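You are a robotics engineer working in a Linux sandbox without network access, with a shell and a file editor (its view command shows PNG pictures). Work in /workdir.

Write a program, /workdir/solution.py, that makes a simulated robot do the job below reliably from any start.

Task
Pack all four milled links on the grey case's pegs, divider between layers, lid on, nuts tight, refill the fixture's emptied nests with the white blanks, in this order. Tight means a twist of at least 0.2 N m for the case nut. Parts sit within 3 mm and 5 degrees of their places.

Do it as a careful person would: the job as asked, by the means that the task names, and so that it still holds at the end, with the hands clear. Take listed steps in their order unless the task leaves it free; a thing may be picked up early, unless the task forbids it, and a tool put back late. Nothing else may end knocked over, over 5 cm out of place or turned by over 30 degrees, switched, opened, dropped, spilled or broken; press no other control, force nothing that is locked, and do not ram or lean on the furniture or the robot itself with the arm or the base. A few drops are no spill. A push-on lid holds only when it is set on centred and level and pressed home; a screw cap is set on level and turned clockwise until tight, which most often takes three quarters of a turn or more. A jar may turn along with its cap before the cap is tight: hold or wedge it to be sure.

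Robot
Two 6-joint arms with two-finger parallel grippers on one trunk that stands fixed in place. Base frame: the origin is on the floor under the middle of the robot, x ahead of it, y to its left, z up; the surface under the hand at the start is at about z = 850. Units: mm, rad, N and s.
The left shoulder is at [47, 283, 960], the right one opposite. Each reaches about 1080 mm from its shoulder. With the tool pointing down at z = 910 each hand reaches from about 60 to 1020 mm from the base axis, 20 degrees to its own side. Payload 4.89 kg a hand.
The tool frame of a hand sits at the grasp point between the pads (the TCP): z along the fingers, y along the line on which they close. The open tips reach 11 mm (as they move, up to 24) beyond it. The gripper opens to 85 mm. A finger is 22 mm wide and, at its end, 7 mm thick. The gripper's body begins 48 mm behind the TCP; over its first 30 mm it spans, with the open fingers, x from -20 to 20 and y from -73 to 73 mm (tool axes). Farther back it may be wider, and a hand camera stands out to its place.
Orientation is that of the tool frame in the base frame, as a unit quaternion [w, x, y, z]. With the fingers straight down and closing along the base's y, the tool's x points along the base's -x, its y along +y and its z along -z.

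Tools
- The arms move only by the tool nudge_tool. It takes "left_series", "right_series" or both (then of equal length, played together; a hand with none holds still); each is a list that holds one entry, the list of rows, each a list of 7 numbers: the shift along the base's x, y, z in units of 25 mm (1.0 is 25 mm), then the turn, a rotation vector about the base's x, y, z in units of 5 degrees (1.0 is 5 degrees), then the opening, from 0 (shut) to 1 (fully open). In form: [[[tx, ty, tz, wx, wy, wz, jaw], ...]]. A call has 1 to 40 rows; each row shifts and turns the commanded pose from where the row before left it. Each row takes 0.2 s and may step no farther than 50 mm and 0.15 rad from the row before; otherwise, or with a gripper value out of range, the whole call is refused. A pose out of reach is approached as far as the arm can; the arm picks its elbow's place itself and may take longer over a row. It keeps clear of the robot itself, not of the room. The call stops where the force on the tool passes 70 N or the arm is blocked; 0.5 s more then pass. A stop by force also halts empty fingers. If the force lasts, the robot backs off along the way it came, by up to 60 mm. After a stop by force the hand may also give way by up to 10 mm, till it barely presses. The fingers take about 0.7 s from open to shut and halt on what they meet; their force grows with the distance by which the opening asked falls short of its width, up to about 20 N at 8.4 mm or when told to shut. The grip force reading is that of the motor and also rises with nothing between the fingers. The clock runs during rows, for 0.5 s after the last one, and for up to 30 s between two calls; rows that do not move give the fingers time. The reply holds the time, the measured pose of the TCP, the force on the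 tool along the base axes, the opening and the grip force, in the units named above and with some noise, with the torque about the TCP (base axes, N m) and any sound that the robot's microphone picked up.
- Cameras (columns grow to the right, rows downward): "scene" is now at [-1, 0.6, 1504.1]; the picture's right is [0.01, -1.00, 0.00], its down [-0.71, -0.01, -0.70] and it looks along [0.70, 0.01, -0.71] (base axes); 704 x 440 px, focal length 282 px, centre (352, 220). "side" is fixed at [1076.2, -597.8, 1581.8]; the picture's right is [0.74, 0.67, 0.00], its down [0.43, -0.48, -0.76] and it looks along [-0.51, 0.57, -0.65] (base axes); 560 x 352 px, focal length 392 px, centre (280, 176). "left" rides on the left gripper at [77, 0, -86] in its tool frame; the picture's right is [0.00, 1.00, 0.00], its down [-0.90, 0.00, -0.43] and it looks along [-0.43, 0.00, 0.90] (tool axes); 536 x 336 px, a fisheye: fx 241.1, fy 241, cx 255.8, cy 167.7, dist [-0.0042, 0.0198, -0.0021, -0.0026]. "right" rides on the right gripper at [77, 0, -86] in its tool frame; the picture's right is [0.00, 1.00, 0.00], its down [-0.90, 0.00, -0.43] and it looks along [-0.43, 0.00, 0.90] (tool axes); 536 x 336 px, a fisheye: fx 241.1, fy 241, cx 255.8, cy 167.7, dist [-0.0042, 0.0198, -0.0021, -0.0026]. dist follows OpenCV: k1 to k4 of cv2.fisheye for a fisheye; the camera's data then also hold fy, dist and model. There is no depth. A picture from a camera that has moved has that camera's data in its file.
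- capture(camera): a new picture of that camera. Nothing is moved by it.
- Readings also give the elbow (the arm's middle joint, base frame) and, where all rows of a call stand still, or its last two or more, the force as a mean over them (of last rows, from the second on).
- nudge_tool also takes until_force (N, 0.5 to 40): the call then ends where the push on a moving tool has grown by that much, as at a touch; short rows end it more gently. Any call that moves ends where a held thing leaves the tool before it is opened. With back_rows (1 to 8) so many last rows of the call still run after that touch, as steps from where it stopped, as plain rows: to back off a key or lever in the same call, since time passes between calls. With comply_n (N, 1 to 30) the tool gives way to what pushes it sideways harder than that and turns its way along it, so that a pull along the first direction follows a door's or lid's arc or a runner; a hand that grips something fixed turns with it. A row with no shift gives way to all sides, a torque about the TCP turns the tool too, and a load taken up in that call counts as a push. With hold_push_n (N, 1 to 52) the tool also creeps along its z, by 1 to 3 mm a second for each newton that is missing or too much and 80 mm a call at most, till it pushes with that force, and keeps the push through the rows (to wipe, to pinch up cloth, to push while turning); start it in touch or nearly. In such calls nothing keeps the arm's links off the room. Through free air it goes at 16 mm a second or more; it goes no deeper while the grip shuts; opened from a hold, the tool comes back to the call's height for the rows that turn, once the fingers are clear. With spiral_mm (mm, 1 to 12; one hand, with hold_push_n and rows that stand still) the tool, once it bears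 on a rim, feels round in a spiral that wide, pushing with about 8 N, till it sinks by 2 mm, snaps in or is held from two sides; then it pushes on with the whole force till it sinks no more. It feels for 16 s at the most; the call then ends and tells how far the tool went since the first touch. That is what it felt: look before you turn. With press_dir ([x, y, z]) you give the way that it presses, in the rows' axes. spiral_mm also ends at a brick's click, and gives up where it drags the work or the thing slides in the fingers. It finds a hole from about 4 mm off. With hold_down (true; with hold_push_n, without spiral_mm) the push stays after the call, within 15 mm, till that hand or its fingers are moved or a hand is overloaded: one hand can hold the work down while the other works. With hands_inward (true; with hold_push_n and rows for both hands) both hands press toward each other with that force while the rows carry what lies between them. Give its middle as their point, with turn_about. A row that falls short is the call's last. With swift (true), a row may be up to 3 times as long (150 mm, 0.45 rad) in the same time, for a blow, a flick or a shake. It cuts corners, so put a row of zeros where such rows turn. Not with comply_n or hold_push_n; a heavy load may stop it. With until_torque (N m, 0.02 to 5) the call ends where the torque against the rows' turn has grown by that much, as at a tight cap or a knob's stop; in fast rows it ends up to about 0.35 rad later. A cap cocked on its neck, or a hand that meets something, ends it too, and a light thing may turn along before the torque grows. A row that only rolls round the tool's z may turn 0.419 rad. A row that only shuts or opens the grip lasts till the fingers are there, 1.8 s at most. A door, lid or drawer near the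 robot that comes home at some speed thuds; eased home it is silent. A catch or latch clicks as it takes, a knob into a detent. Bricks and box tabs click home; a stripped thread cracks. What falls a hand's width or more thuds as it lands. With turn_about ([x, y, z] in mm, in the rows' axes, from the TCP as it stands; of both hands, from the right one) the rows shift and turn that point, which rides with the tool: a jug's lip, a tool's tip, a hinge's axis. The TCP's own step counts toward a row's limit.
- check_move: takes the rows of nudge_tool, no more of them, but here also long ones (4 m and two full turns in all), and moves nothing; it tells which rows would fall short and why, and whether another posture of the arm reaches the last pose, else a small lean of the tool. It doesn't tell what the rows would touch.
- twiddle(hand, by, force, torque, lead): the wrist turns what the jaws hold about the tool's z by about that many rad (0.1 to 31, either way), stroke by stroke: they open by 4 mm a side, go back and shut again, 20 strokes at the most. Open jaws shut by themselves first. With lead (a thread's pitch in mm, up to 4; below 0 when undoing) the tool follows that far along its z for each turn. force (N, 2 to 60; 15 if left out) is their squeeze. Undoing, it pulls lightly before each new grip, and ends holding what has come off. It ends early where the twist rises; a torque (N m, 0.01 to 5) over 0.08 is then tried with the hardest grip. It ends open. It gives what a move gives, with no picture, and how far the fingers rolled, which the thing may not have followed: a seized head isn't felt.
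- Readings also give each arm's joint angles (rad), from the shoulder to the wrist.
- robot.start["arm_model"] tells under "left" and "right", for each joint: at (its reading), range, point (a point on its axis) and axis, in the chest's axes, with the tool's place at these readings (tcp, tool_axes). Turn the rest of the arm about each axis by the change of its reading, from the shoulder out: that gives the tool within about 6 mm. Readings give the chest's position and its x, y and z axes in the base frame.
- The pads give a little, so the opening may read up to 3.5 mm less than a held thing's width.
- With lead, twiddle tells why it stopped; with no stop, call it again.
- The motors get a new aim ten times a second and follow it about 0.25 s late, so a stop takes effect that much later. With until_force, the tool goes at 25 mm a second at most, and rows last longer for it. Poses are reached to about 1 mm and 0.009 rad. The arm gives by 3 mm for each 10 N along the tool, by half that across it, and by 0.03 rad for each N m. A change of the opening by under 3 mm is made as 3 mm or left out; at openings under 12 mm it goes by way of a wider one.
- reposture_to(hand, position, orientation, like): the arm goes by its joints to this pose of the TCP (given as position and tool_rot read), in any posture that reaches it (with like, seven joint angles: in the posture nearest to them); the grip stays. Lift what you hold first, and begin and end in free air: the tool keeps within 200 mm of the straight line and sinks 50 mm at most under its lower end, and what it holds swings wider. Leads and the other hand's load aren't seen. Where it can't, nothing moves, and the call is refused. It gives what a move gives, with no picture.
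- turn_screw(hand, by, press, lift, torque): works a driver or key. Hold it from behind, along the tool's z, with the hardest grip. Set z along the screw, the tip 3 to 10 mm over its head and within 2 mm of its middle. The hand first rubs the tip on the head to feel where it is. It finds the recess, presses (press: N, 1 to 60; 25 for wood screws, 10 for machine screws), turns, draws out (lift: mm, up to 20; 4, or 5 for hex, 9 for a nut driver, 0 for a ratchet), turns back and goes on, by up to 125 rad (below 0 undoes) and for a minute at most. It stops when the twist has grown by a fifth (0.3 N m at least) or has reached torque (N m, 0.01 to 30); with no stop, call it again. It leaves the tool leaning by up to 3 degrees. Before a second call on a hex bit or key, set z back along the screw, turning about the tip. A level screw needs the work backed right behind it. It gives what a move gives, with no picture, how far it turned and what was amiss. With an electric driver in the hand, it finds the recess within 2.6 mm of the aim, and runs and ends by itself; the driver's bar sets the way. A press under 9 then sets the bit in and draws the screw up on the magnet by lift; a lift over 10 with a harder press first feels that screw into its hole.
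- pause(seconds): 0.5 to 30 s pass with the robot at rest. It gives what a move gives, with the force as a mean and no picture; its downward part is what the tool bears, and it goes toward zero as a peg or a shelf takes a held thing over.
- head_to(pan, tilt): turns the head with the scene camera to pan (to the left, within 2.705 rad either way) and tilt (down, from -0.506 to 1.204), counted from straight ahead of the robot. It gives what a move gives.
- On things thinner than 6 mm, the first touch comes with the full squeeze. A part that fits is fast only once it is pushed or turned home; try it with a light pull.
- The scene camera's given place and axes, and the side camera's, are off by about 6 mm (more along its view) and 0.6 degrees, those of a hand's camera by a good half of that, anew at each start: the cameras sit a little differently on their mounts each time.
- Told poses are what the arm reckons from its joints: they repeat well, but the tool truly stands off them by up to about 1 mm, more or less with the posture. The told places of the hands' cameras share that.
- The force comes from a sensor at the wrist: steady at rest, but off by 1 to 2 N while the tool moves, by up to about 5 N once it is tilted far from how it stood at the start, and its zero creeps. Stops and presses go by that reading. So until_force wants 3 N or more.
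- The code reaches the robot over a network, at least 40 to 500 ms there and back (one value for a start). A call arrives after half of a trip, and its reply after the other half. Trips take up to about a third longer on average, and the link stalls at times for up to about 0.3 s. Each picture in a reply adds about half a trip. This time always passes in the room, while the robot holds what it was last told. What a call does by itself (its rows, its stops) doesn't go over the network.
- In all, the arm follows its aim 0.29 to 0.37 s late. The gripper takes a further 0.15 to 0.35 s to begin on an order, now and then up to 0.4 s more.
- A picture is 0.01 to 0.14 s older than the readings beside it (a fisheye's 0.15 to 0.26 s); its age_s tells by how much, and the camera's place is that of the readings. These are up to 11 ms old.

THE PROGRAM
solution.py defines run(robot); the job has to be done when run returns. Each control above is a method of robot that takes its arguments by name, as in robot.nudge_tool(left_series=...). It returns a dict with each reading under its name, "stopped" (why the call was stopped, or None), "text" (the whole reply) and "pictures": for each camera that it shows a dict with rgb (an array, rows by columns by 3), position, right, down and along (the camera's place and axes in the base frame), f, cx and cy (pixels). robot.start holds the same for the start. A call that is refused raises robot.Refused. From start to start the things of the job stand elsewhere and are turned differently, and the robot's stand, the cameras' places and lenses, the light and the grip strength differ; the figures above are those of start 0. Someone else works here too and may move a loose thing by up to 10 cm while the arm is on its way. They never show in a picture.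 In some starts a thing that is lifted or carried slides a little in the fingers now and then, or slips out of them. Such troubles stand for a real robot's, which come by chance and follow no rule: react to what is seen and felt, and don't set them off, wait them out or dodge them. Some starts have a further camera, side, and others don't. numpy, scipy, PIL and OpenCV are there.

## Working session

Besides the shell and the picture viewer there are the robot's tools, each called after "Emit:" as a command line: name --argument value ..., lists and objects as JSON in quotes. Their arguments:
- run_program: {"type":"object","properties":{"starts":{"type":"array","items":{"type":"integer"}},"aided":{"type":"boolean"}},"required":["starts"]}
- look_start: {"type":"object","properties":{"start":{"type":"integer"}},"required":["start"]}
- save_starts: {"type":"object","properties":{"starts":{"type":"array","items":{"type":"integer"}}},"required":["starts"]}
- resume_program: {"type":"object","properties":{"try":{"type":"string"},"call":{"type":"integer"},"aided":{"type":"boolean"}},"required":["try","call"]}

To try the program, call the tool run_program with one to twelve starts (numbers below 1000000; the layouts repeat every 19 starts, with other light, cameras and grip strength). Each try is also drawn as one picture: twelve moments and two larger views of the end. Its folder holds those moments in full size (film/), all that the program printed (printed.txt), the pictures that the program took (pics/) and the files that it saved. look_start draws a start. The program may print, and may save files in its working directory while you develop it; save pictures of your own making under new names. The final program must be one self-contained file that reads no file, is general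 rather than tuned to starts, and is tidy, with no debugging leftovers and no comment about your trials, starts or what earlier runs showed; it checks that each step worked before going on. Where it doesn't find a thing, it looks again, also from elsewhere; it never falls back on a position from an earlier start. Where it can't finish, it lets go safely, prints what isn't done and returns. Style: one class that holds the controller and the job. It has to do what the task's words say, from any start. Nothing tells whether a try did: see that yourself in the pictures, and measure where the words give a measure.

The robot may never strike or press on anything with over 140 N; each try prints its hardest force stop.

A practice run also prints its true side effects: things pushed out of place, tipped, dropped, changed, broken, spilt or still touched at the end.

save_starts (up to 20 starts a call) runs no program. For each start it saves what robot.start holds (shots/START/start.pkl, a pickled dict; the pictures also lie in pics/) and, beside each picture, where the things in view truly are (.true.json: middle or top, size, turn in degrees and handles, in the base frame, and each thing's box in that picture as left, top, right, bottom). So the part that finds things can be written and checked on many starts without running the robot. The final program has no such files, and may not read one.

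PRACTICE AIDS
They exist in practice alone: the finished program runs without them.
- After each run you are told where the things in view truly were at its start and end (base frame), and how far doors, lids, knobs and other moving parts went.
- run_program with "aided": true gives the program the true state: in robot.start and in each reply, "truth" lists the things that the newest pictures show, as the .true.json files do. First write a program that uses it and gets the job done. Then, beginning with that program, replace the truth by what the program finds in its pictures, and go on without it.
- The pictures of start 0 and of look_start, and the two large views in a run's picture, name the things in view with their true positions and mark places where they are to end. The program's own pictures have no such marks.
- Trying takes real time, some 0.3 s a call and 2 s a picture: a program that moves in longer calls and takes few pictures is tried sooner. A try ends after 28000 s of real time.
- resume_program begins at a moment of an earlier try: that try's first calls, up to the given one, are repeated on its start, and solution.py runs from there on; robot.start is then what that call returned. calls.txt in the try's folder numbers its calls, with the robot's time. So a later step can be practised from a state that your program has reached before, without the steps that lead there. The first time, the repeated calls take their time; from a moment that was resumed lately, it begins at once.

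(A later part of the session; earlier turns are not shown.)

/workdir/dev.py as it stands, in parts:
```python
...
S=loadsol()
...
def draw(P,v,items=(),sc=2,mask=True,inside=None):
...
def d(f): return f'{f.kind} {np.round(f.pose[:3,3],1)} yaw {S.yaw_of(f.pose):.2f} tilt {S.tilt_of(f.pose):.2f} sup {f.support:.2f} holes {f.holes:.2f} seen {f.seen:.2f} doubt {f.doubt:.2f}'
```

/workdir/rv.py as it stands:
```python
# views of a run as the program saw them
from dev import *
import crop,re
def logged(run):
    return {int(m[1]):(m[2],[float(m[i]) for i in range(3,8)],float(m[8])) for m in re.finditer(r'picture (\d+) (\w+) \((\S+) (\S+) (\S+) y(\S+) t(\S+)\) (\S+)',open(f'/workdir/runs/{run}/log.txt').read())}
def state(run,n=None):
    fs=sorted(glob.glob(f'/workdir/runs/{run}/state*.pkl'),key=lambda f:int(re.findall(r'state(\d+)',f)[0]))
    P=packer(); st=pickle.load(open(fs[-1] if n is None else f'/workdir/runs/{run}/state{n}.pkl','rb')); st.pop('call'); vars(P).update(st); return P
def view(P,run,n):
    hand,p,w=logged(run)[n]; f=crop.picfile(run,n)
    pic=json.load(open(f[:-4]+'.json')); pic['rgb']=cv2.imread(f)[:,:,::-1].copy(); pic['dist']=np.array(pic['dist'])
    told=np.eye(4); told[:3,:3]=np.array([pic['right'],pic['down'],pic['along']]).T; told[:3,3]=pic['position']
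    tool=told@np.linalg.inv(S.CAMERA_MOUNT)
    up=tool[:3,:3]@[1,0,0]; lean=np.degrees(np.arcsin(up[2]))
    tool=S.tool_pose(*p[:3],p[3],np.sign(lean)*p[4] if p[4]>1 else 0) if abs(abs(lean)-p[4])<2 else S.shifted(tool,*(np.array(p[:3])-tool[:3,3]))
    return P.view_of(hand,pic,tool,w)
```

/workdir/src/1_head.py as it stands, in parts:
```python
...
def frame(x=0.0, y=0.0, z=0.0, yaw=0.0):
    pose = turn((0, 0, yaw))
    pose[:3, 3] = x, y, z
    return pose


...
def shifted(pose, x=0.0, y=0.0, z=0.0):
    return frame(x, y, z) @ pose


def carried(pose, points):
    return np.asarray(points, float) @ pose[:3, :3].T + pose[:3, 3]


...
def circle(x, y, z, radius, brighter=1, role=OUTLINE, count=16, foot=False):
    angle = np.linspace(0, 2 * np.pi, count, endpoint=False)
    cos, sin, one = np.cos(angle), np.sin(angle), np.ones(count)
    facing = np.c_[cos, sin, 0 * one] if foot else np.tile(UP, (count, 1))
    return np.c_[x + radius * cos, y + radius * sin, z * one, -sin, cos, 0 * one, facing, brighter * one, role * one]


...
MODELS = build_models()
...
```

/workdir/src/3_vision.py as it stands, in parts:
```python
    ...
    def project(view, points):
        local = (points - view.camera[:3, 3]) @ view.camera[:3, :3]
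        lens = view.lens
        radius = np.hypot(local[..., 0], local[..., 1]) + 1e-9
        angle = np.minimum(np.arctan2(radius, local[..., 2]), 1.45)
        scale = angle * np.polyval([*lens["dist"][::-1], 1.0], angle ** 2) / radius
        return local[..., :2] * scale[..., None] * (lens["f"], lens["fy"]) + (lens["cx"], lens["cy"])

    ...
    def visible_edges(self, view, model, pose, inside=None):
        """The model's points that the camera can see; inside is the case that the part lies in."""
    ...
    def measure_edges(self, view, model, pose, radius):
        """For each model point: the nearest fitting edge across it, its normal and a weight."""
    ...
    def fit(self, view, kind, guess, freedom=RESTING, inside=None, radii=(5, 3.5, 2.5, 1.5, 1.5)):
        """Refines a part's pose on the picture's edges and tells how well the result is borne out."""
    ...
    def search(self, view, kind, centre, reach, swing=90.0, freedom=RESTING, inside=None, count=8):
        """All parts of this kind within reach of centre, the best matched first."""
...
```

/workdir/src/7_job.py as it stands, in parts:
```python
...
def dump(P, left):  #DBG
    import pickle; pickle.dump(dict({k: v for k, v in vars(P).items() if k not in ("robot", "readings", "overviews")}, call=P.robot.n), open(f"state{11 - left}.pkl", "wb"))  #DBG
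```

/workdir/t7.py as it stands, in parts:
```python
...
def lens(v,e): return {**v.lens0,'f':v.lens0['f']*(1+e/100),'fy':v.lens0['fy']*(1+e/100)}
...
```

```bash
cd /workdir && cat dev.py crop.py pm.py lg.sh ed.py; ls runs; ls shots; cat start0/pics/000_scene.true.json 2>/dev/null | head -50; ls runs/014_start23 runs/014_start23/pics | head -40
```

```text
import pickle,glob,json,sys,os,cv2,numpy as np,importlib.util,types
def loadsol(files=None):
    src=''.join(open(f).read() for f in (files or sorted(glob.glob('/workdir/src/[0-9]_*.py'))))
    m=types.ModuleType('sol'); exec(compile(src,'sol','exec'),m.__dict__); return m
S=loadsol()
class FR:
    def __init__(s,st): s.start=st
def packer(st=None):
    return S.LinkPacker(FR(st or pickle.load(open('/workdir/shots/0/start.pkl','rb'))))
def pkl(P,f):
    d=pickle.load(open(f,'rb')); h=list(d['pictures'])[0]
    return P.view_of(h,d['pictures'][h],d['last'][h+'_gripper_width'])
def png(P,f,width=85.3):
    pic=json.load(open(f[:-4]+'.json')); pic['rgb']=cv2.imread(f)[:,:,::-1].copy(); pic['dist']=np.array(pic['dist'])
    told=np.eye(4); told[:3,:3]=np.array([pic['right'],pic['down'],pic['along']]).T; told[:3,3]=pic['position']
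    return P.view_of('left' if 'left' in os.path.basename(f) else 'right',pic,told@np.linalg.inv(S.CAMERA_MOUNT@S.frame(0,.6,-.4)),width)
def draw(P,v,items=(),sc=2,mask=True,inside=None):
    im=cv2.resize(v.lens['rgb'][:,:,::-1],None,fx=sc,fy=sc,interpolation=cv2.INTER_CUBIC)
    if mask:
        cs,_=cv2.findContours(cv2.resize(v.clear.astype(np.uint8),None,fx=sc,fy=sc,interpolation=0),cv2.RETR_LIST,1); cv2.drawContours(im,cs,-1,(255,0,255),1)
    for it in items:
        k,T=(it.kind,it.pose) if hasattr(it,'kind') else it
        M=P.visible_edges(v,S.MODELS[k],T,inside)
        for u in P.project(v,S.carried(T,M[:,:3])): cv2.circle(im,tuple(((u*sc+(sc-1)/2)*16).astype(int)),14,(0,255,0),-1,cv2.LINE_AA,4)
    return im
def d(f): return f'{f.kind} {np.round(f.pose[:3,3],1)} yaw {S.yaw_of(f.pose):.2f} tilt {S.tilt_of(f.pose):.2f} sup {f.support:.2f} holes {f.holes:.2f} seen {f.seen:.2f} doubt {f.doubt:.2f}'
# crop.py out scale cols run:pic:x0:y0:x1:y1 ...
import sys,glob,cv2,numpy as np
def picfile(run,n):
    fs=sorted(f for f in glob.glob(f'/workdir/runs/{run}/pics/*.png') if not f.split('/')[-1].startswith('000'))
    return fs[n-1]
if __name__=='__main__':
    sc=float(sys.argv[1]); cols=int(sys.argv[2]); ims=[]
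    for a in sys.argv[3:]:
        run,n,*b=a.split(':'); im=cv2.imread(picfile(run,int(n)))
        if b: x0,y0,x1,y1=map(int,b); im=im[y0:y1,x0:x1]
        im=cv2.resize(im,None,fx=sc,fy=sc,interpolation=cv2.INTER_CUBIC); cv2.putText(im,run[-7:]+' '+n,(4,14),0,.45,(0,255,255),1); ims.append(im)
    h=max(i.shape[0] for i in ims); w=max(i.shape[1] for i in ims)
    ims=[cv2.copyMakeBorder(i,0,h-i.shape[0],0,w-i.shape[1],0) for i in ims]
    while len(ims)%cols: ims.append(ims[0]*0)
    cv2.imwrite('/workdir/v/a.png',np.vstack([np.hstack(ims[i:i+cols]) for i in range(0,len(ims),cols)]))
import sys,glob,mont
run=f'/workdir/runs/{sys.argv[1]}'
fs=sorted(f for f in glob.glob(run+'/pics/*.png') if not f.split('/')[-1].startswith('000'))
mont.mont('/workdir/v/a.png',[fs[int(i)-1] for i in sys.argv[4:]],int(sys.argv[2]),float(sys.argv[3]))
#!/bin/bash
# lg.sh run [pattern] [width]
sed 's/stopped in row.*as was asked.*/TOUCH/' /workdir/runs/$1/log.txt | grep -v "^STATE" | grep -E "${2:-.}" | cut -c1-${3:-200}
def sub(f,a,b):
    f='/workdir/src/'+f; s=open(f).read(); assert s.count(a)==1,(f,s.count(a),a); open(f,'w').write(s.replace(a,b))
def cut(f,a,b,new):
    """replace from the start of a up to (not including) b"""
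    f='/workdir/src/'+f; s=open(f).read(); i=s.index(a); j=s.index(b,i) if b else len(s); open(f,'w').write(s[:i]+new+s[j:])
002_start0
003_start0
004_start0
005_start0
006_start0
007_start0
008_start0
009_start13
009_start3
009_start6
010_start13
011_start13
012_start1
012_start15
012_start21
012_start3
012_start6
012_start8
013_start0
013_start10
013_start12
013_start2
013_start3
013_start4
013_start5
013_start6
013_start7
013_start9
014_start11
014_start14
014_start16
014_start17
014_start18
014_start19
014_start20
014_start23
014_start25
014_start32
0
1
10
11
12
13
14
15
16
17
18
2
3
4
5
6
7
8
9
runs/014_start23:
calls.txt
film
film.png
log.txt
pics
printed.txt
solution.py
state1.pkl
state2.pkl
state3.pkl
state4.pkl
state5.pkl
state6.pkl
state7.pkl
state8.pkl

runs/014_start23/pics:
000_left.json
000_left.png
000_right.json
000_right.png
000_scene.json
000_scene.png
000_side.json
000_side.png
003_right.json
003_right.png
007_left.json
007_left.png
011_right.json
011_right.png
015_right.json
015_right.png
018_right.json
018_right.png
022_right.json
022_right.png
026_right.json
026_right.png
```

View /workdir/start0/pics/000_side.png

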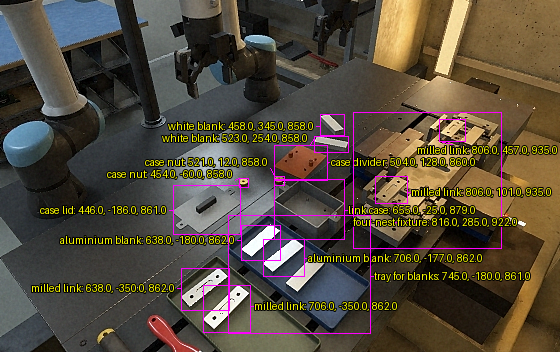

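```bash
cd /workdir && for r in 014_start18 014_start32 014_start16 014_start20 014_start11 014_start25; do echo == $r; ./lg.sh $r "picture|held.*nut|probe|SETBACK|===== nut" 150 | grep -A14 "===== nut" | head -40; done
```

```text
== 014_start18
===== nut None 567.6 call 259
   picture 63 right (535.3 -96.1 953.4 y-0.00 t0.41) 85.2 t 573.7
   picture 64 right (536.0 -94.1 907.7 y-0.00 t0.41) 85.2 t 577.3
   picture 65 right (835.8 -160.4 953.2 y-89.84 t0.41) 25.7 t 590.4
  held <nut (835.2 -161.2 925.6 y-89.84 t0.33) sup 0.71 hol 0.75 seen 0.73 dbt 0.99> change [ 0.97 -0.79 -0.65  0.06  0.12  0.  ]
  held again <nut (835.9 -170.9 916.9 y-89.42 t9.59) sup 0.73 hol 0.62 seen 0.79 dbt 0.49> change [10.58 -0.1  -9.45  3.03 -8.65  0.17]
  probe 0 0 short -3.63 off [-0.03 -0.21] [0.9, 0.3, 0.6] [-0.06, 0.1, 0.02]
   picture 66 right (837.6 -120.0 959.9 y-90.01 t9.55) 85.2 t 603.7
!!!!! SETBACK the nut does not sit in its place call 281 (835.7 -124.6 903.0 y-0.13 t0.05)
   picture 67 right (836.2 -156.8 999.4 y-90.08 t25.50) 85.2 t 607.2
   picture 68 right (835.5 -156.8 1099.0 y-89.66 t25.42) 85.2 t 612.0
   picture 69 right (716.8 -124.7 1041.4 y0.10 t9.87) 85.2 t 618.2
   picture 70 left (835.1 57.9 1039.6 y89.95 t25.40) 85.2 t 629.1
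   picture 71 right (816.9 -274.3 1041.9 y0.25 t9.87) 85.2 t 640.1
   picture 72 right (580.5 -124.4 1098.7 y0.25 t9.87) 85.2 t 645.9
== 014_start32
===== nut None 332.0 call 182
   picture 43 right (516.6 -141.2 952.4 y-0.23 t0.26) 85.2 t 336.8
   picture 44 right (517.3 -141.5 907.1 y-60.10 t0.11) 85.2 t 340.1
   picture 45 right (738.5 -210.0 953.0 y-89.84 t0.11) 25.2 t 352.0
  held <nut (738.7 -210.0 925.0 y-89.74 t0.63) sup 0.71 hol 0.88 seen 0.73 dbt 1.27> change [ 0.11  0.28 -0.42 -0.35  0.11 -0.  ]
  held again <nut (739.1 -218.4 916.7 y-89.69 t8.71) sup 0.72 hol 0.69 seen 0.77 dbt 0.45> change [ 8.54  0.69 -8.69  0.61 -8.68 -0.  ]
  probe 0 0 short -2.07 off [-0.14  0.18] [0.2, 0.4, 0.2] [-0.06, 0.0, -0.01]
   picture 46 right (737.2 -172.0 961.0 y-90.20 t9.03) 85.2 t 363.2
!!!!! SETBACK the nut does not sit in its place call 202 (737.4 -174.3 901.9 y0.49 t0.07)
   picture 47 right (729.0 -174.4 1002.4 y0.08 t9.88) 85.2 t 368.2
   picture 48 right (702.2 -174.2 1099.4 y-0.03 t9.88) 85.2 t 373.1
   picture 49 right (617.9 -173.8 1041.6 y-0.03 t9.88) 84.8 t 377.9
   picture 50 left (718.4 -25.0 1041.4 y-0.34 t10.21) 85.2 t 388.1
   picture 51 right (718.2 -323.5 1040.3 y0.10 t9.98) 85.2 t 398.2
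   picture 52 right (482.1 -174.0 1099.2 y-0.01 t9.98) 85.2 t 403.6
== 014_start16
===== nut None 319.1 call 176
   picture 41 right (508.8 -67.2 952.8 y-0.11 t0.26) 85.0 t 325.1
   picture 42 right (509.2 -68.5 906.0 y-0.23 t0.26) 85.0 t 328.6
   picture 43 right (738.1 -61.2 952.3 y-89.68 t0.34) 25.7 t 341.6
  held <nut (738.3 -61.8 924.6 y-89.45 t0.28) sup 0.71 hol 0.56 seen 0.73 dbt 1.19> change [ 0.65  0.07 -0.94 -0.3   0.23  0.  ]
  held again <nut (737.8 -57.9 928.4 y-89.40 t3.84) sup 0.69 hol 0.62 seen 0.69 dbt 2.45> change [-3.26 -0.33  2.88 -1.57  3.57 -0.  ]
  probe 0 0 short 9.21 off [0.15 0.3 ] [-0.5, -0.7, 0.6] [0.07, -0.01, -0.01]
  probe 0 0 short 9.01 off [-0.15  0.  ] [-0.8, 0.3, -0.2] [-0.06, -0.05, 0.0]
  probe 1 0 short 8.91 off [ 0.85 -0.4 ] [-0.4, 0.0, 1.1] [-0.03, 0.03, 0.0]
  probe -1 0 short 9.01 off [-0.95 -0.4 ] [0.4, -0.4, 0.4] [0.06, 0.06, 0.0]
   picture 44 right (737.0 -62.6 949.6 y-90.18 t4.43) 25.4 t 368.3
  held <nut (737.6 -62.3 924.9 y-90.01 t0.48) sup 0.75 hol 0.69 seen 0.69 dbt 0.87> change [ 1.42  0.2  -0.68  0.37  0.38 -0.  ]
  held level <nut (737.4 -62.0 925.5 y-90.02 t0.24) sup 0.75 hol 0.75 seen 0.69 dbt 0.25> change [ 1.09  0.01 -0.12 -0.    0.03  0.  ]
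  probe 0.5 0.9 short 8.83 off [0.49 0.69] [-0.2, 0.4, 0.2] [-0.06, -0.03, 0.0]
  probe -0.5 -0.9 short 8.83 off [-0.21 -0.81] [-0.4, -0.5, 0.6] [0.07, -0.07, 0.0]
--
===== nut None 589.9 call 335
   picture 52 left (512.9 11.3 953.5 y0.00 t0.26) 84.6 t 599.6
   picture 53 left (513.1 11.3 907.7 y0.00 t0.26) 84.6 t 603.0
   picture 54 left (574.3 8.5 953.0 y90.16 t0.34) 26.1 t 615.8
  held <nut (574.3 8.6 924.9 y90.16 t0.98) sup 0.89 hol 0.88 seen 0.73 dbt 1.29> change [ 0.4  -0.11 -0.57  0.65  0.6  -0.  ]
  held level <nut (574.6 8.5 925.3 y90.16 t0.14) sup 0.87 hol 0.88 seen 0.73 dbt 0.23> change [ 0.26 -0.4  -0.13  0.01  0.04  0.  ]
  probe 0 0 short 0.66 off [-0.15 -0.18] [0.3, 0.6, -0.2] [-0.06, 0.01, 0.01]
   picture 55 left (574.3 -23.9 954.5 y90.00 t0.16) 84.6 t 628.3
   picture 56 left (574.3 -23.7 954.4 y90.40 t0.16) 85.0 t 724.2
   picture 57 left (514.3 345.2 952.9 y0.36 t25.65) 85.0 t 729.5
   picture 58 left (515.0 346.4 909.1 y0.34 t25.65) 85.0 t 732.8
   picture 59 left (716.9 101.4 994.0 y90.12 t25.32) 31.6 t 746.8
  probe 0 0 short 0.46 off [-0.28 -0.02] [1.0, -0.2, -0.2] [-0.14, 0.06, -0.04]
   picture 60 left (806.1 102.7 994.6 y90.08 t25.66) 85.0 t 760.7
   picture 61 left (476.5 247.4 951.8 y-11.08 t25.54) 85.0 t 766.1
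== 014_start20
===== nut None 344.1 call 181
   picture 42 right (519.1 -40.7 952.9 y-0.11 t0.16) 85.2 t 350.2
   picture 43 right (518.5 -39.4 907.6 y-0.11 t0.16) 85.2 t 353.8
   picture 44 right (786.5 -109.4 954.3 y-89.84 t0.00) 26.0 t 367.8
  held <nut (786.3 -109.4 925.6 y-89.73 t0.81) sup 0.61 hol 0.62 seen 0.73 dbt 1.09> change [ 0.21 -0.21 -0.54  0.64  0.74 -0.  ]
  held again <nut (786.7 -107.2 927.8 y-89.90 t3.05) sup 0.74 hol 0.75 seen 0.73 dbt 1.56> change [-1.98  0.19  1.62  2.16  2.37 -0.14]
  probe 0 0 short 8.47 off [0.07 0.08] [0.0, 0.3, 0.7] [-0.04, 0.02, -0.01]
  probe 0 0 short 8.37 off [-0.03  0.28] [0.4, -0.1, 0.3] [0.0, 0.03, 0.0]
  probe 1 0 short 8.37 off [ 0.97 -0.02] [-0.6, 0.4, 1.1] [-0.08, -0.04, 0.0]
  probe -1 0 short 8.47 off [-0.93 -0.12] [0.1, -0.2, 0.9] [0.01, 0.04, -0.01]
   picture 45 right (787.4 -110.7 952.5 y-89.71 t2.99) 26.0 t 390.6
  held <nut (786.8 -109.7 926.5 y-89.70 t0.16) sup 0.76 hol 0.81 seen 0.73 dbt 1.11> change [ 0.1   0.16  0.55 -0.01 -0.14 -0.  ]
  held level <nut (786.8 -110.1 926.0 y-89.70 t0.10) sup 0.71 hol 0.69 seen 0.73 dbt 0.26> change [ 0.54  0.12  0.03  0.   -0.01 -0.  ]
  probe 0.5 0.9 short 1.84 off [0.54 1.  ] [-0.1, -0.1, 0.4] [0.03, -0.02, 0.0]
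   picture 46 right (787.4 -73.9 954.4 y-89.96 t3.21) 85.2 t 402.4
--
===== nut None 512.9 call 256
   picture 48 left (553.0 -114.2 951.9 y0.11 t0.23) 85.2 t 523.5
   picture 49 left (553.1 -114.2 907.4 y0.11 t0.23) 85.2 t 527.1
   picture 50 left (624.4 -40.2 952.6 y89.68 t0.34) 25.6 t 540.3
  held <nut (624.1 -39.6 923.4 y89.56 t0.65) sup 0.78 hol 0.69 seen 0.71 dbt 1.20> change [ 0.98  0.22 -1.9  -0.67  0.5   0.  ]
  held level <nut (623.7 -40.6 925.1 y89.56 t0.25) sup 0.70 hol 0.81 seen 0.71 dbt 0.23> change [-0.04  0.54 -0.17  0.01  0.05  0.  ]
  probe 0 0 short 5.95 off [-0.01 -0.09] [-0.6, -0.9, 0.4] [0.12, 0.06, 0.01]
  probe 0 0 short 5.15 off [-0.61  0.11] [-1.5, -1.2, -0.3] [0.17, 0.06, -0.01]
  probe 1 0 short 6.55 off [ 1.69 -0.09] [0.0, -0.2, 1.6] [0.02, 0.05, -0.01]
  probe -1 0 short 0.85 off [-1.11  0.01] [-0.2, 0.0, 1.3] [0.02, 0.0, -0.01]
   picture 51 left (622.6 -75.4 954.2 y89.84 t0.16) 85.2 t 563.3
   picture 52 left (624.1 -76.3 954.1 y90.08 t0.11) 84.8 t 665.4
   picture 53 left (573.3 299.0 952.4 y-26.71 t25.45) 84.8 t 671.2
   picture 54 left (574.2 299.9 908.1 y-26.71 t25.45) 84.8 t 674.6
   picture 55 left (765.9 52.1 993.4 y89.92 t25.66) 31.6 t 689.4
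== 014_start11
===== nut None 334.9 call 196
   picture 48 right (479.0 -48.6 952.2 y-0.11 t0.36) 85.1 t 340.4
   picture 49 right (478.0 -48.5 907.8 y-0.23 t0.36) 85.1 t 343.6
   picture 50 right (738.7 -60.3 954.0 y-89.59 t0.23) 26.0 t 355.9
  held <nut (738.9 -60.8 926.0 y-89.36 t0.85) sup 0.84 hol 0.94 seen 0.71 dbt 1.20> change [ 0.61  0.3  -0.41 -0.29  0.44  0.  ]
  held level <nut (739.0 -60.7 926.3 y-89.37 t0.34) sup 0.84 hol 0.94 seen 0.71 dbt 0.23> change [ 0.51  0.41 -0.08 -0.01  0.02  0.  ]
  probe 0 0 short 0.38 off [ 0.1  -0.11] [0.0, 0.8, 0.9] [-0.13, -0.06, 0.0]
   picture 51 right (737.3 -24.9 954.2 y-90.08 t0.26) 85.1 t 368.6
   picture 52 right (738.2 -24.9 954.9 y-89.68 t0.11) 85.1 t 488.5
===== nut None 488.5 call 257
   picture 53 left (458.6 18.3 952.5 y0.00 t0.26) 85.1 t 497.9
   picture 54 left (457.4 20.0 908.1 y0.00 t0.26) 85.1 t 501.1
   picture 55 left (573.9 9.9 953.5 y90.00 t0.36) 26.0 t 513.4
  held <nut (574.7 10.1 923.7 y90.00 t0.59) sup 0.90 hol 0.81 seen 0.75 dbt 1.05> change [ 0.27 -0.65 -1.66 -0.52  0.35 -0.  ]
  held level <nut (574.4 9.2 925.2 y90.00 t0.02) sup 0.92 hol 0.88 seen 0.71 dbt 0.22> change [-0.63 -0.37 -0.16 -0.    0.05  0.  ]
  probe 0 0 short -0.27 off [-0.5   0.35] [-0.5, -0.1, 1.7] [0.05, 0.0, 0.01]
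   picture 56 left (574.2 -25.2 953.8 y90.08 t0.23) 84.8 t 522.8
   picture 57 left (574.9 -26.7 954.8 y90.08 t0.16) 85.1 t 616.5
   picture 58 left (489.1 247.8 952.7 y-4.48 t25.57) 85.1 t 621.6
   picture 59 left (489.2 248.9 907.5 y-4.48 t25.57) 85.1 t 624.6
   picture 60 left (717.1 100.9 992.0 y89.78 t25.58) 31.9 t 637.0
  probe 0 0 short 0.15 off [-0.15  0.08] [0.1, 0.2, 3.1] [0.05, -0.02, 0.0]
   picture 61 left (806.6 101.5 993.0 y90.10 t25.58) 85.1 t 649.7
   picture 62 left (480.3 369.4 952.2 y35.25 t25.28) 85.1 t 655.1
== 014_start25
===== nut None 389.9 call 177
   picture 41 left (585.7 -34.1 953.3 y0.23 t0.11) 84.8 t 402.0
   picture 42 left (586.0 -34.0 907.3 y0.23 t0.11) 84.8 t 406.3
   picture 43 left (836.6 59.7 953.6 y89.60 t0.16) 26.0 t 421.1
  held <nut (837.0 59.5 926.8 y89.37 t0.58) sup 0.92 hol 1.00 seen 0.73 dbt 1.23> change [-0.17 -0.4   0.22 -0.    0.73 -0.  ]
  held level <nut (837.0 59.9 926.5 y89.37 t0.18) sup 0.84 hol 0.88 seen 0.73 dbt 0.22> change [ 0.24 -0.37 -0.06  0.    0.02  0.  ]
  probe 0 0 short 0.27 off [-0.56 -0.17] [0.6, -0.2, 1.3] [-0.05, -0.03, 0.01]
   picture 44 left (836.8 25.5 953.4 y89.84 t0.16) 85.2 t 437.7
   picture 45 left (837.7 25.8 955.1 y90.08 t0.16) 85.2 t 550.0
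===== nut None 550.0 call 235
   picture 46 left (610.7 27.1 952.4 y0.11 t0.11) 85.2 t 557.1
   picture 47 left (609.0 26.8 907.8 y0.11 t0.11) 85.2 t 561.3
   picture 48 left (674.2 60.8 953.9 y89.84 t0.16) 25.2 t 576.9
  held <nut (674.4 61.5 924.8 y89.73 t1.10) sup 0.86 hol 0.94 seen 0.71 dbt 1.29> change [ 1.14 -0.26 -1.44 -0.75  0.58 -0.  ]
  held level <nut (674.2 60.7 926.2 y89.72 t0.18) sup 0.81 hol 0.94 seen 0.71 dbt 0.23> change [ 0.36 -0.06 -0.12  0.    0.04  0.  ]
  probe 0 0 short 5.05 off [ 0.2  -0.31] [-0.4, 0.5, -0.3] [-0.09, -0.05, 0.0]
  probe 0 0 short 0.75 off [-0.2   0.29] [-0.6, 0.6, 0.8] [-0.13, -0.07, 0.02]
   picture 49 left (673.6 26.0 954.7 y90.00 t0.62) 85.2 t 599.6
   picture 50 left (673.4 25.5 954.8 y90.00 t0.26) 85.2 t 712.1
   picture 51 left (604.8 300.2 952.3 y15.64 t25.75) 85.2 t 717.5
   picture 52 left (606.5 301.2 908.9 y15.65 t25.64) 85.2 t 721.6
   picture 53 left (816.9 151.7 992.7 y90.30 t25.40) 31.5 t 737.5
  probe 0 0 short 0.99 off [0.06 0.23] [-2.5, 1.1, 1.9] [-0.12, -0.37, 0.17]
   picture 54 left (906.3 152.1 993.7 y90.30 t25.40) 85.2 t 757.1
```

```bash
cd /workdir && cat > t13.py <<'EOF'
from rv import *
import re
def held_pics(kind):
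    out=[]
    for run in sorted(os.listdir('runs')):
        if not run[:3] in('013','014'): continue
        L=open(f'runs/{run}/log.txt').read().splitlines()
        for i,l in enumerate(L):
            m=re.match(r'  held <(\w+) \((\S+) (\S+) (\S+) y(\S+) t(\S+)\) sup (\S+).*change \[(.*)\]',l)
            if m and m[1]==kind:
                n=int(re.search(r'picture (\d+)',L[i-1])[1]); out.append((run,n,[float(m[k]) for k in range(2,8)],np.array(m[8].split(),float)))
    return out
if __name__=='__main__':
    ims=[]
    H=held_pics('nut'); print(len(H))
    for run,n,p,ch in [h for h in H if (h[0],h[1]) in [('014_start18',65),('014_start32',45),('014_start20',44),('014_start11',55)]]:
        P=state(run); v=view(P,run,n)
        g=S.frame(*p[:3],p[3])@np.linalg.inv(S.frame(*ch[:3]))
        f=P.fit(v,'nut',g,S.NOT_TIPPED); print(run,d(f))
        u=P.project(v,S.carried(f.pose,[0,0,12])).astype(int); sc=5
        a=draw(P,v,[f],sc)[(u[1]-45)*sc:(u[1]+45)*sc,(u[0]-45)*sc:(u[0]+45)*sc]
        b=draw(P,v,[],sc,mask=False)[(u[1]-45)*sc:(u[1]+45)*sc,(u[0]-45)*sc:(u[0]+45)*sc]
        ims.append(np.vstack([b,a]))
    cv2.imwrite('v/a.png',np.hstack(ims))
EOF
python3 t13.py
```

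```text
20
014_start11 nut [574.4   9.2 925.2] yaw 90.00 tilt 0.04 sup 0.92 holes 0.88 seen 0.71 doubt 0.22
014_start18 nut [ 835.1 -160.6  926.2] yaw -89.84 tilt 0.00 sup 0.71 holes 0.69 seen 0.73 doubt 0.24
014_start20 nut [ 786.1 -109.2  926.1] yaw -89.73 tilt 0.03 sup 0.66 holes 0.75 seen 0.73 doubt 0.25
014_start32 nut [ 738.9 -209.7  925.4] yaw -89.74 tilt 0.01 sup 0.76 holes 0.88 seen 0.71 doubt 0.23
```

View /workdir/v/a.png

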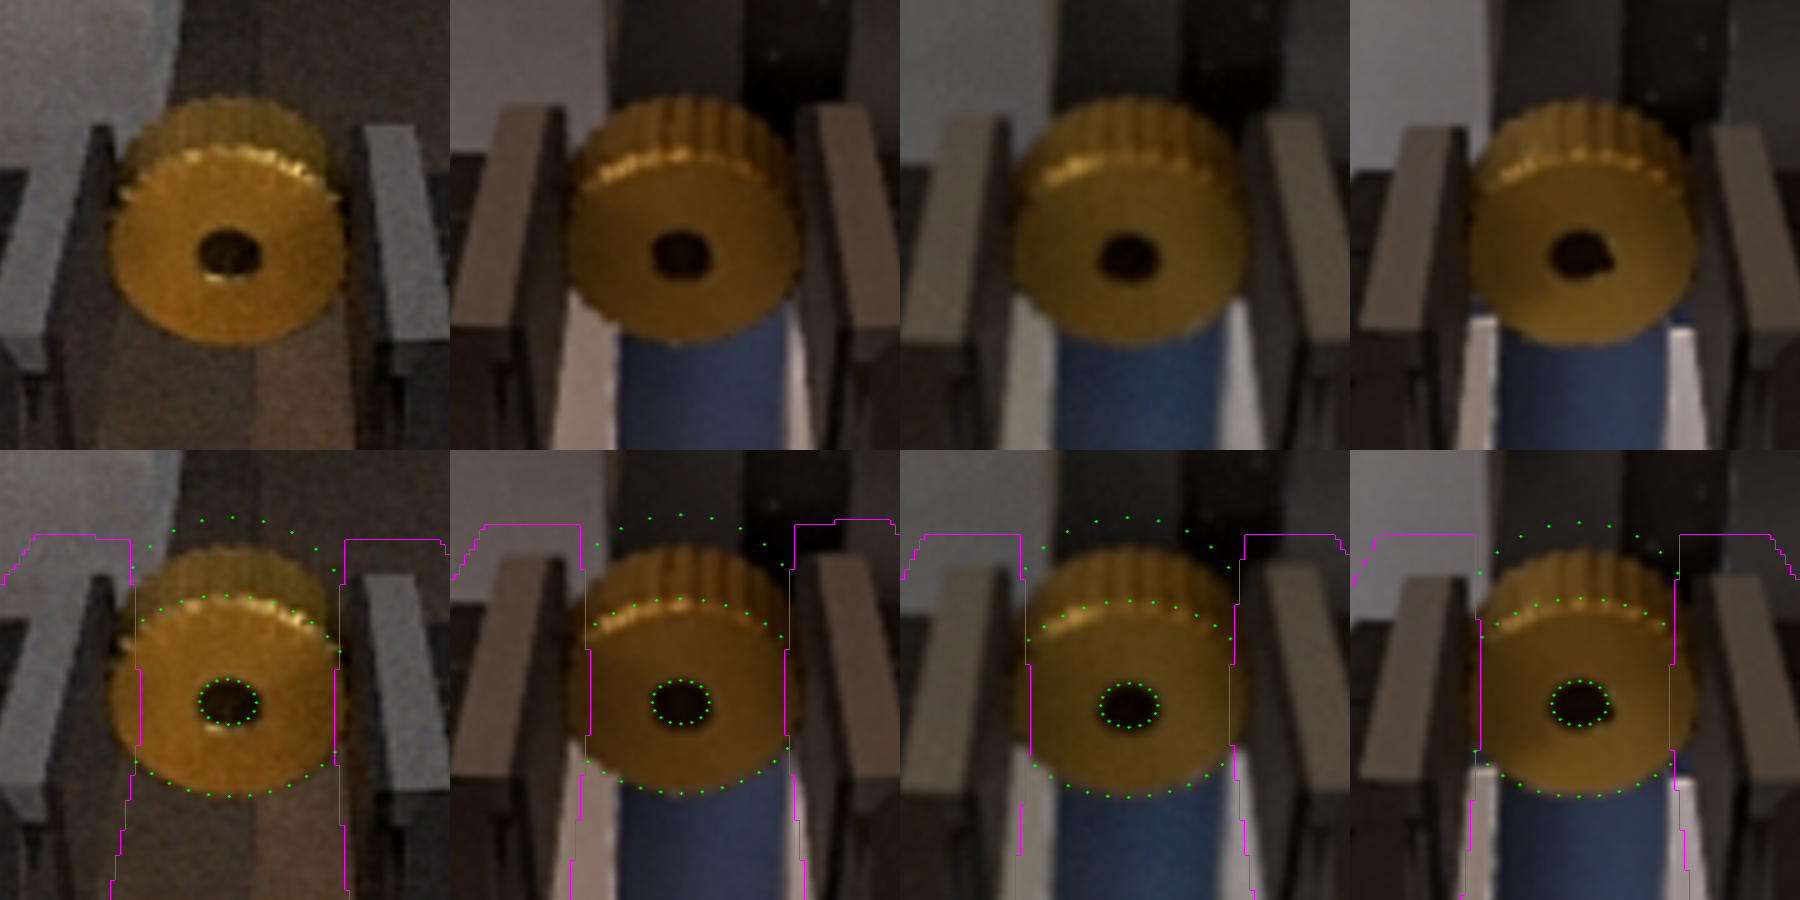

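```bash
cd /workdir && cat > t14.py <<'EOF'
from t13 import *
from scipy import optimize
def circ(z,r,br,role,n,f):
    c=S.circle(0,0,z,r,br,role,n,foot=True)
    if f=='far': c[:,6:9]=-0.9*c[:,6:9]+[0,0,.35]
    if f=='up': c[:,6:9]=[0,0,1]
    return c
def model(q):
    return np.vstack([circ(q[0],q[1],1,0,36,'far'),circ(16,q[4],-1,1,16,'up'),circ(q[2],q[3],1,0,30,'out')])
data=[]
for run,n,p,ch in held_pics('nut'):
    P=state(run); v=view(P,run,n)
    g=S.frame(*p[:3],p[3])@np.linalg.inv(S.frame(*ch[:3]))
    data.append((run,n,P,v,g,'held'))
# close looks on the bench
for run in sorted(os.listdir('runs')):
    if not run[:3] in('013','014'): continue
    L=open(f'runs/{run}/log.txt').read().splitlines()
    for i,l in enumerate(L):
        m=re.match(r'  pick look (\w+) (\w+) <nut \((\S+) (\S+) (\S+) y',l)
        if m and float(m[5])<853:
            n=int(re.search(r'picture (\d+)',L[i-1])[1]); P=state(run)
            data.append((run,n,P,view(P,run,n),S.frame(*map(float,m.groups()[2:5])),m[2]))
pickle.dump([(a,b,g,k) for a,b,_,_,g,k in data],open('nutdata.pkl','wb'))
print(len(data))
q=np.array([15.5,12.9,6.3,12.9,3.0])
for it in range(3):
    S.MODELS['nut']=model(q); meas=[]; sup={}
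    for run,n,P,v,g,k in data:
        f=P.fit(v,'nut',g,S.NOT_TIPPED); sup.setdefault(k,[]).append(f.support)
        M=model(q); M=np.c_[M,np.arange(len(M))]; V=P.visible_edges(v,M,f.pose)
        meas.append((P,v,f.pose,V[:,-1].astype(int),P.measure_edges(v,V,f.pose,1.8)))
    print(q.round(2),{k:(round(np.mean(s),2),round(min(s),2)) for k,s in sup.items()})
    def res(x):
        M=model(x[:5]); out=[]
        for i,(P,v,T,idx,(fo,no,w)) in enumerate(meas):
            out.append(np.sum((P.project(v,S.carried(S.shifted(T,*x[5+2*i:7+2*i]),M[idx,:3]))-fo)*no,axis=1)*np.sqrt(w)/.4)
        return np.concatenate(out)
    r=optimize.least_squares(res,np.r_[q,np.zeros(2*len(meas))],loss='soft_l1',max_nfev=8); q=r.x[:5]
print(q.round(2))
EOF
time python3 t14.py
```

```text
61
[15.5 12.9  6.3 12.9  3. ] {'held': (np.float64(0.89), np.float64(0.81)), 'False': (np.float64(0.94), np.float64(0.82)), 'True': (np.float64(0.98), np.float64(0.76))}
[15.39 13.    5.89 12.64  2.94] {'held': (np.float64(0.87), np.float64(0.78)), 'False': (np.float64(0.95), np.float64(0.82)), 'True': (np.float64(0.98), np.float64(0.69))}
[15.39 13.    5.87 12.63  2.94] {'held': (np.float64(0.87), np.float64(0.78)), 'False': (np.float64(0.95), np.float64(0.84)), 'True': (np.float64(0.98), np.float64(0.71))}
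[15.38 13.    5.87 12.63  2.94]
real	0m9.880s
user	0m10.906s
sys	0m0.558s
```

```bash
cd /workdir && cat > t15.py <<'EOF'
from rv import *
from scipy import ndimage
def brass(im):
    r,g,b=np.moveaxis(im,-1,0)
    return np.clip((g-b)/(g+b+12),0,1)*(r<1.9*g)*(r>.95*g)
ims=[]
for run in [r for r in sorted(os.listdir('runs')) if r[:3] in('013','014')]:
    P=state(run); 
    out=[]
    for n in (1,2):
        v=view(P,run,n); B=cv2.blur(brass(v.image)*v.clear,(11,11))
        rr,cc=np.nonzero((B==ndimage.maximum_filter(B,25))&(B>.1)); o=np.argsort(-B[rr,cc])[:5]
        out.append(' '.join('%.2f'%B[rr[i],cc[i]] for i in o))
        if run in('014_start18','014_start23','013_start5'): ims.append(np.hstack([v.lens['rgb'][:,:,::-1],np.repeat((brass(v.image)*255)[...,None],3,2).astype(np.uint8)]))
    print(run,' | '.join(out))
cv2.imwrite('v/a.png',np.vstack([np.hstack(ims[i:i+2]) for i in range(0,6,2)]))
EOF
python3 t15.py
```

```text
013_start0 0.49 0.49 0.38 0.37 0.32 | 0.46 0.44 0.25 0.21 0.20
013_start10 0.50 0.49 0.37 0.31 0.31 | 0.45 0.44 0.31 0.31 0.30
013_start12 0.49 0.48 0.38 0.31 0.28 | 0.43 0.40 0.29 0.28 0.26
013_start2 0.46 0.45 0.37 0.30 0.30 | 0.44 0.42 0.35 0.34 0.31
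013_start3 0.48 0.48 0.35 0.32 0.28 | 0.37 0.31 0.31 0.28 0.28
013_start4 0.48 0.47 0.38 0.29 0.27 | 0.46 0.41 0.23 0.20 0.20
013_start5 0.48 0.47 0.35 0.29 0.24 | 0.45 0.43 0.32 0.31 0.30
013_start6 0.47 0.29 0.29 0.28 0.28 | 0.40 0.23 0.22 0.22 0.21
013_start7 0.45 0.44 0.37 0.37 0.35 | 0.46 0.46 0.33 0.30 0.30
013_start9 0.47 0.46 0.35 0.27 0.25 | 0.45 0.42 0.23 0.22 0.21
014_start11 0.51 0.50 0.35 0.30 0.28 | 0.43 0.41 0.32 0.32 0.26
014_start14 0.46 0.44 0.36 0.28 0.28 | 0.45 0.40 0.29 0.25 0.25
014_start16 0.46 0.44 0.36 0.29 0.27 | 0.43 0.42 0.30 0.25 0.20
014_start17 0.43 0.42 0.32 0.31 0.29 | 0.43 0.43 0.30 0.29 0.28
014_start18 0.48 0.36 0.31 0.31 0.27 | 0.40 0.35 0.31 0.30 0.30
014_start19 0.46 0.43 0.35 0.34 0.30 | 0.44 0.44 0.31 0.30 0.28
014_start20 0.50 0.48 0.36 0.32 0.31 | 0.46 0.41 0.32 0.29 0.29
014_start23 0.46 0.44 0.36 0.28 0.27 | 0.42 0.40 0.20 0.18 0.17
014_start25 0.44 0.35 0.29 0.28 0.28 | 0.36 0.22 0.22 0.22 0.21
014_start32 0.48 0.46 0.38 0.38 0.34 | 0.40 0.40 0.30 0.28 0.27
```

View /workdir/v/a.png

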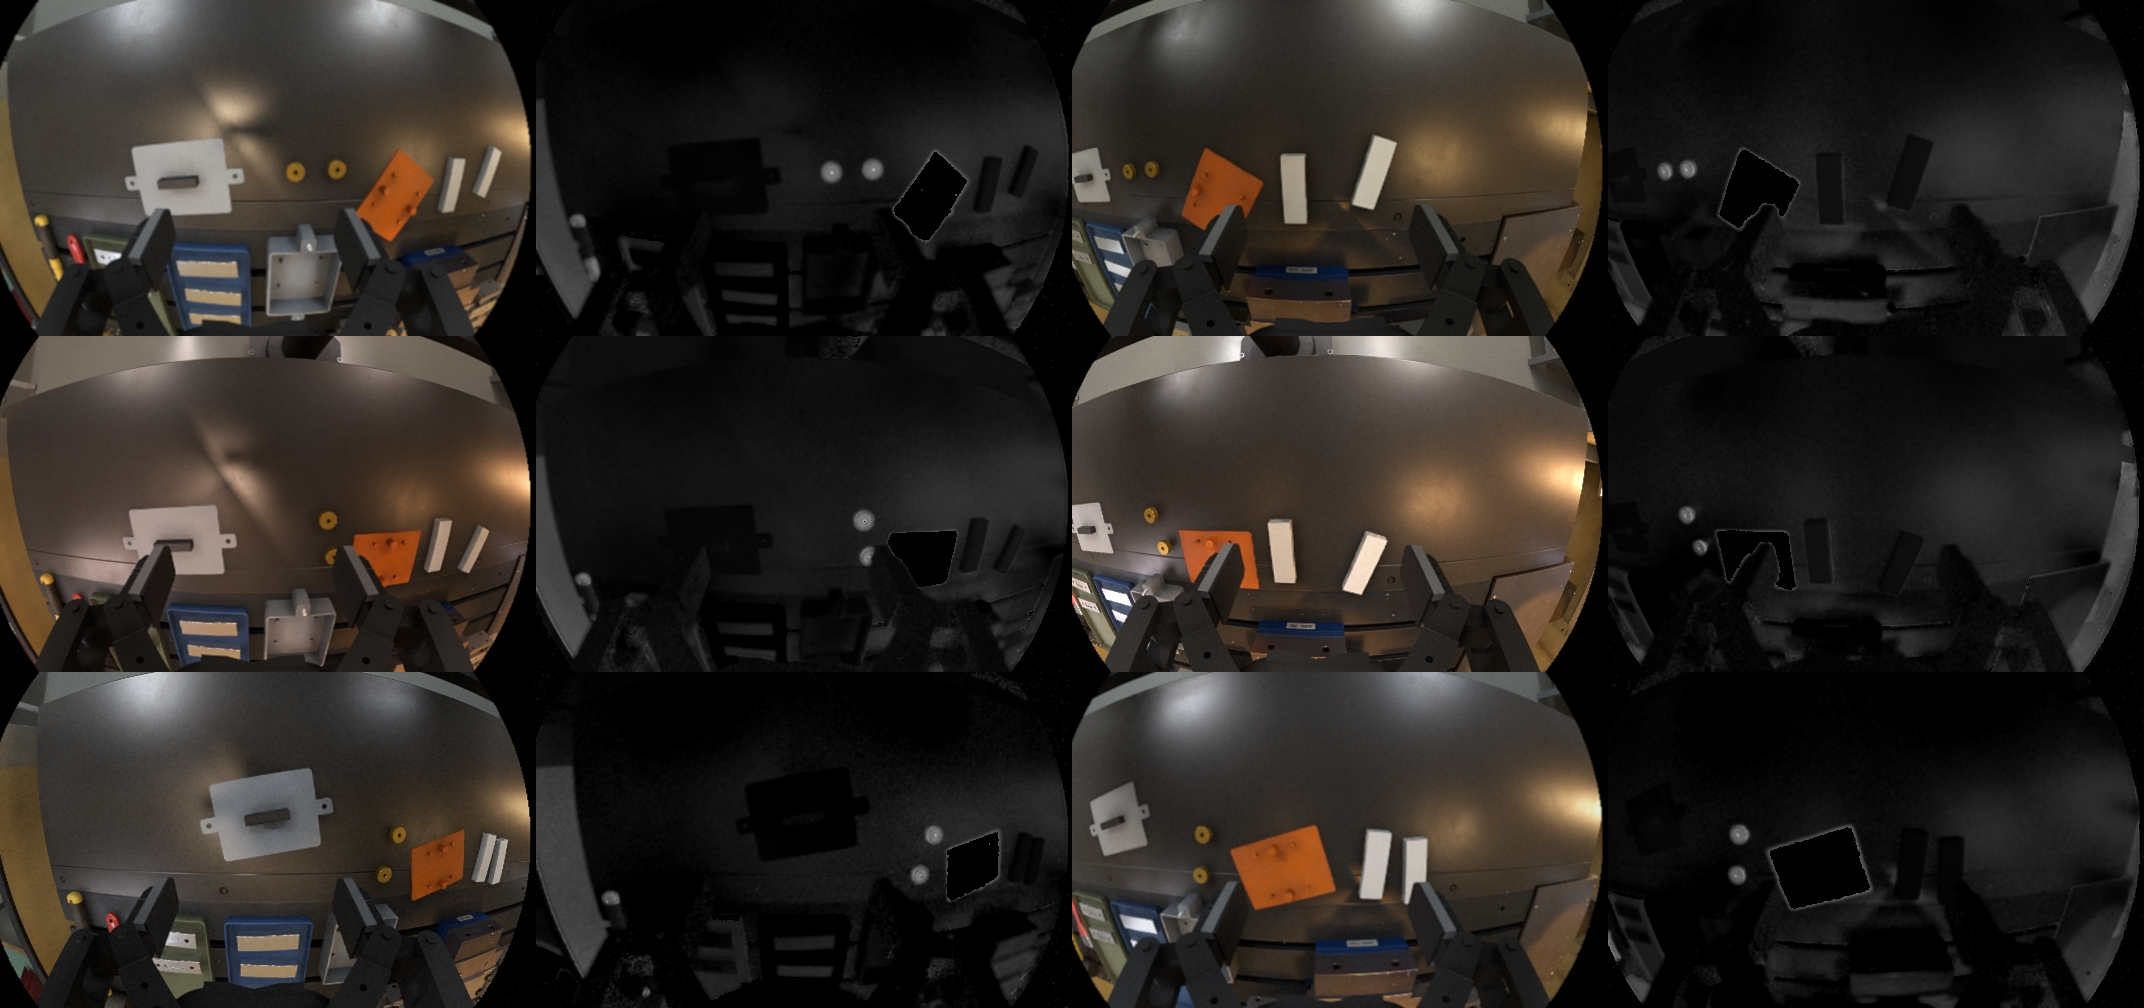

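```bash
cd /workdir && python3 - <<'EOF'
import re,os,numpy as np
for run in sorted(os.listdir('runs')):
    f=f'runs/{run}/log.txt'
    if not os.path.exists(f): continue
    t=open(f).read()
    c=np.array([[float(a),float(b)] for a,b in re.findall(r'near <(?:closed )?case \((\S+) (\S+) ',t)])
    moved=[]
    L=t.splitlines(); last=None
    for l in L:
        m=re.match(r'  sightings <(\w+) \((\S+) (\S+) ',l)
        if m: last=(m[1],[(float(a),float(b)) for a,b in re.findall(r'<\w+ \((\S+) (\S+) ',l)])
        m=re.match(r'  pick look \w+ \w+ <(\w+) \((\S+) (\S+) ',l)
        if m and last and last[0]==m[1]:
            dd=min(np.hypot(float(m[2])-x,float(m[3])-y) for x,y in last[1])
            if dd>15: moved.append((m[1],round(dd))); last=None
    if len(c): print(run,'case range',np.ptp(c,axis=0).round(1),moved)
EOF
cat runs/014_start23/printed.txt | head -20
```

```text
012_start1 case range [2.9 1.3] []
012_start15 case range [2.2 1.7] []
012_start21 case range [1.5 1.9] []
012_start3 case range [3.7 1.5] [('link', 17), ('blank', 380)]
012_start6 case range [1.  4.3] [('lid', 53)]
012_start8 case range [3.9 1.1] []
013_start0 case range [0.6 0.7] [('link', 107), ('link', 326)]
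013_start10 case range [0.5 0.8] [('link', 278), ('link', 97), ('divider', 50)]
013_start12 case range [0.4 0.4] [('divider', 73)]
013_start2 case range [0. 0.] [('link', 160)]
013_start3 case range [0.3 0.4] [('link', 216), ('link', 319), ('divider', 90)]
013_start4 case range [1.4 1.7] [('link', 254), ('lid', 23)]
013_start5 case range [0.6 0.6] [('link', 307), ('link', 328)]
013_start6 case range [0.1 1.9] [('link', 228)]
013_start7 case range [1.4 0.6] [('link', 94), ('link', 123), ('divider', 26)]
013_start9 case range [1.3 1. ] [('link', 152), ('link', 208), ('divider', 77)]
014_start11 case range [1.9 1.5] []
014_start14 case range [3.  1.2] []
014_start16 case range [1.4 3.3] []
014_start17 case range [1.7 2.3] []
014_start18 case range [0.9 2.1] []
014_start19 case range [0.7 0.4] [('divider', 602)]
014_start20 case range [1.4 2.6] []
014_start23 case range [1.5 0.7] [('divider', 17)]
014_start25 case range [1.2 1.8] [('blank', 78)]
014_start32 case range [1.5 0.7] [('divider', 78)]
Setback: the divider slipped out of the fingers.
Setback: the nut slipped out of the fingers.
Setback: no loose nut was found.
Setback: no loose nut was found.
Setback: no loose nut was found.
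Setback: no loose nut was found.
Setback: no loose nut was found.
Setback: no loose nut was found.
Setback: no loose nut was found.
Setback: no loose nut was found.
Setback: no loose nut was found.
Stopped: the nut could not be brought to its place. Not done: the near nut, the right blank, the left blank.
```

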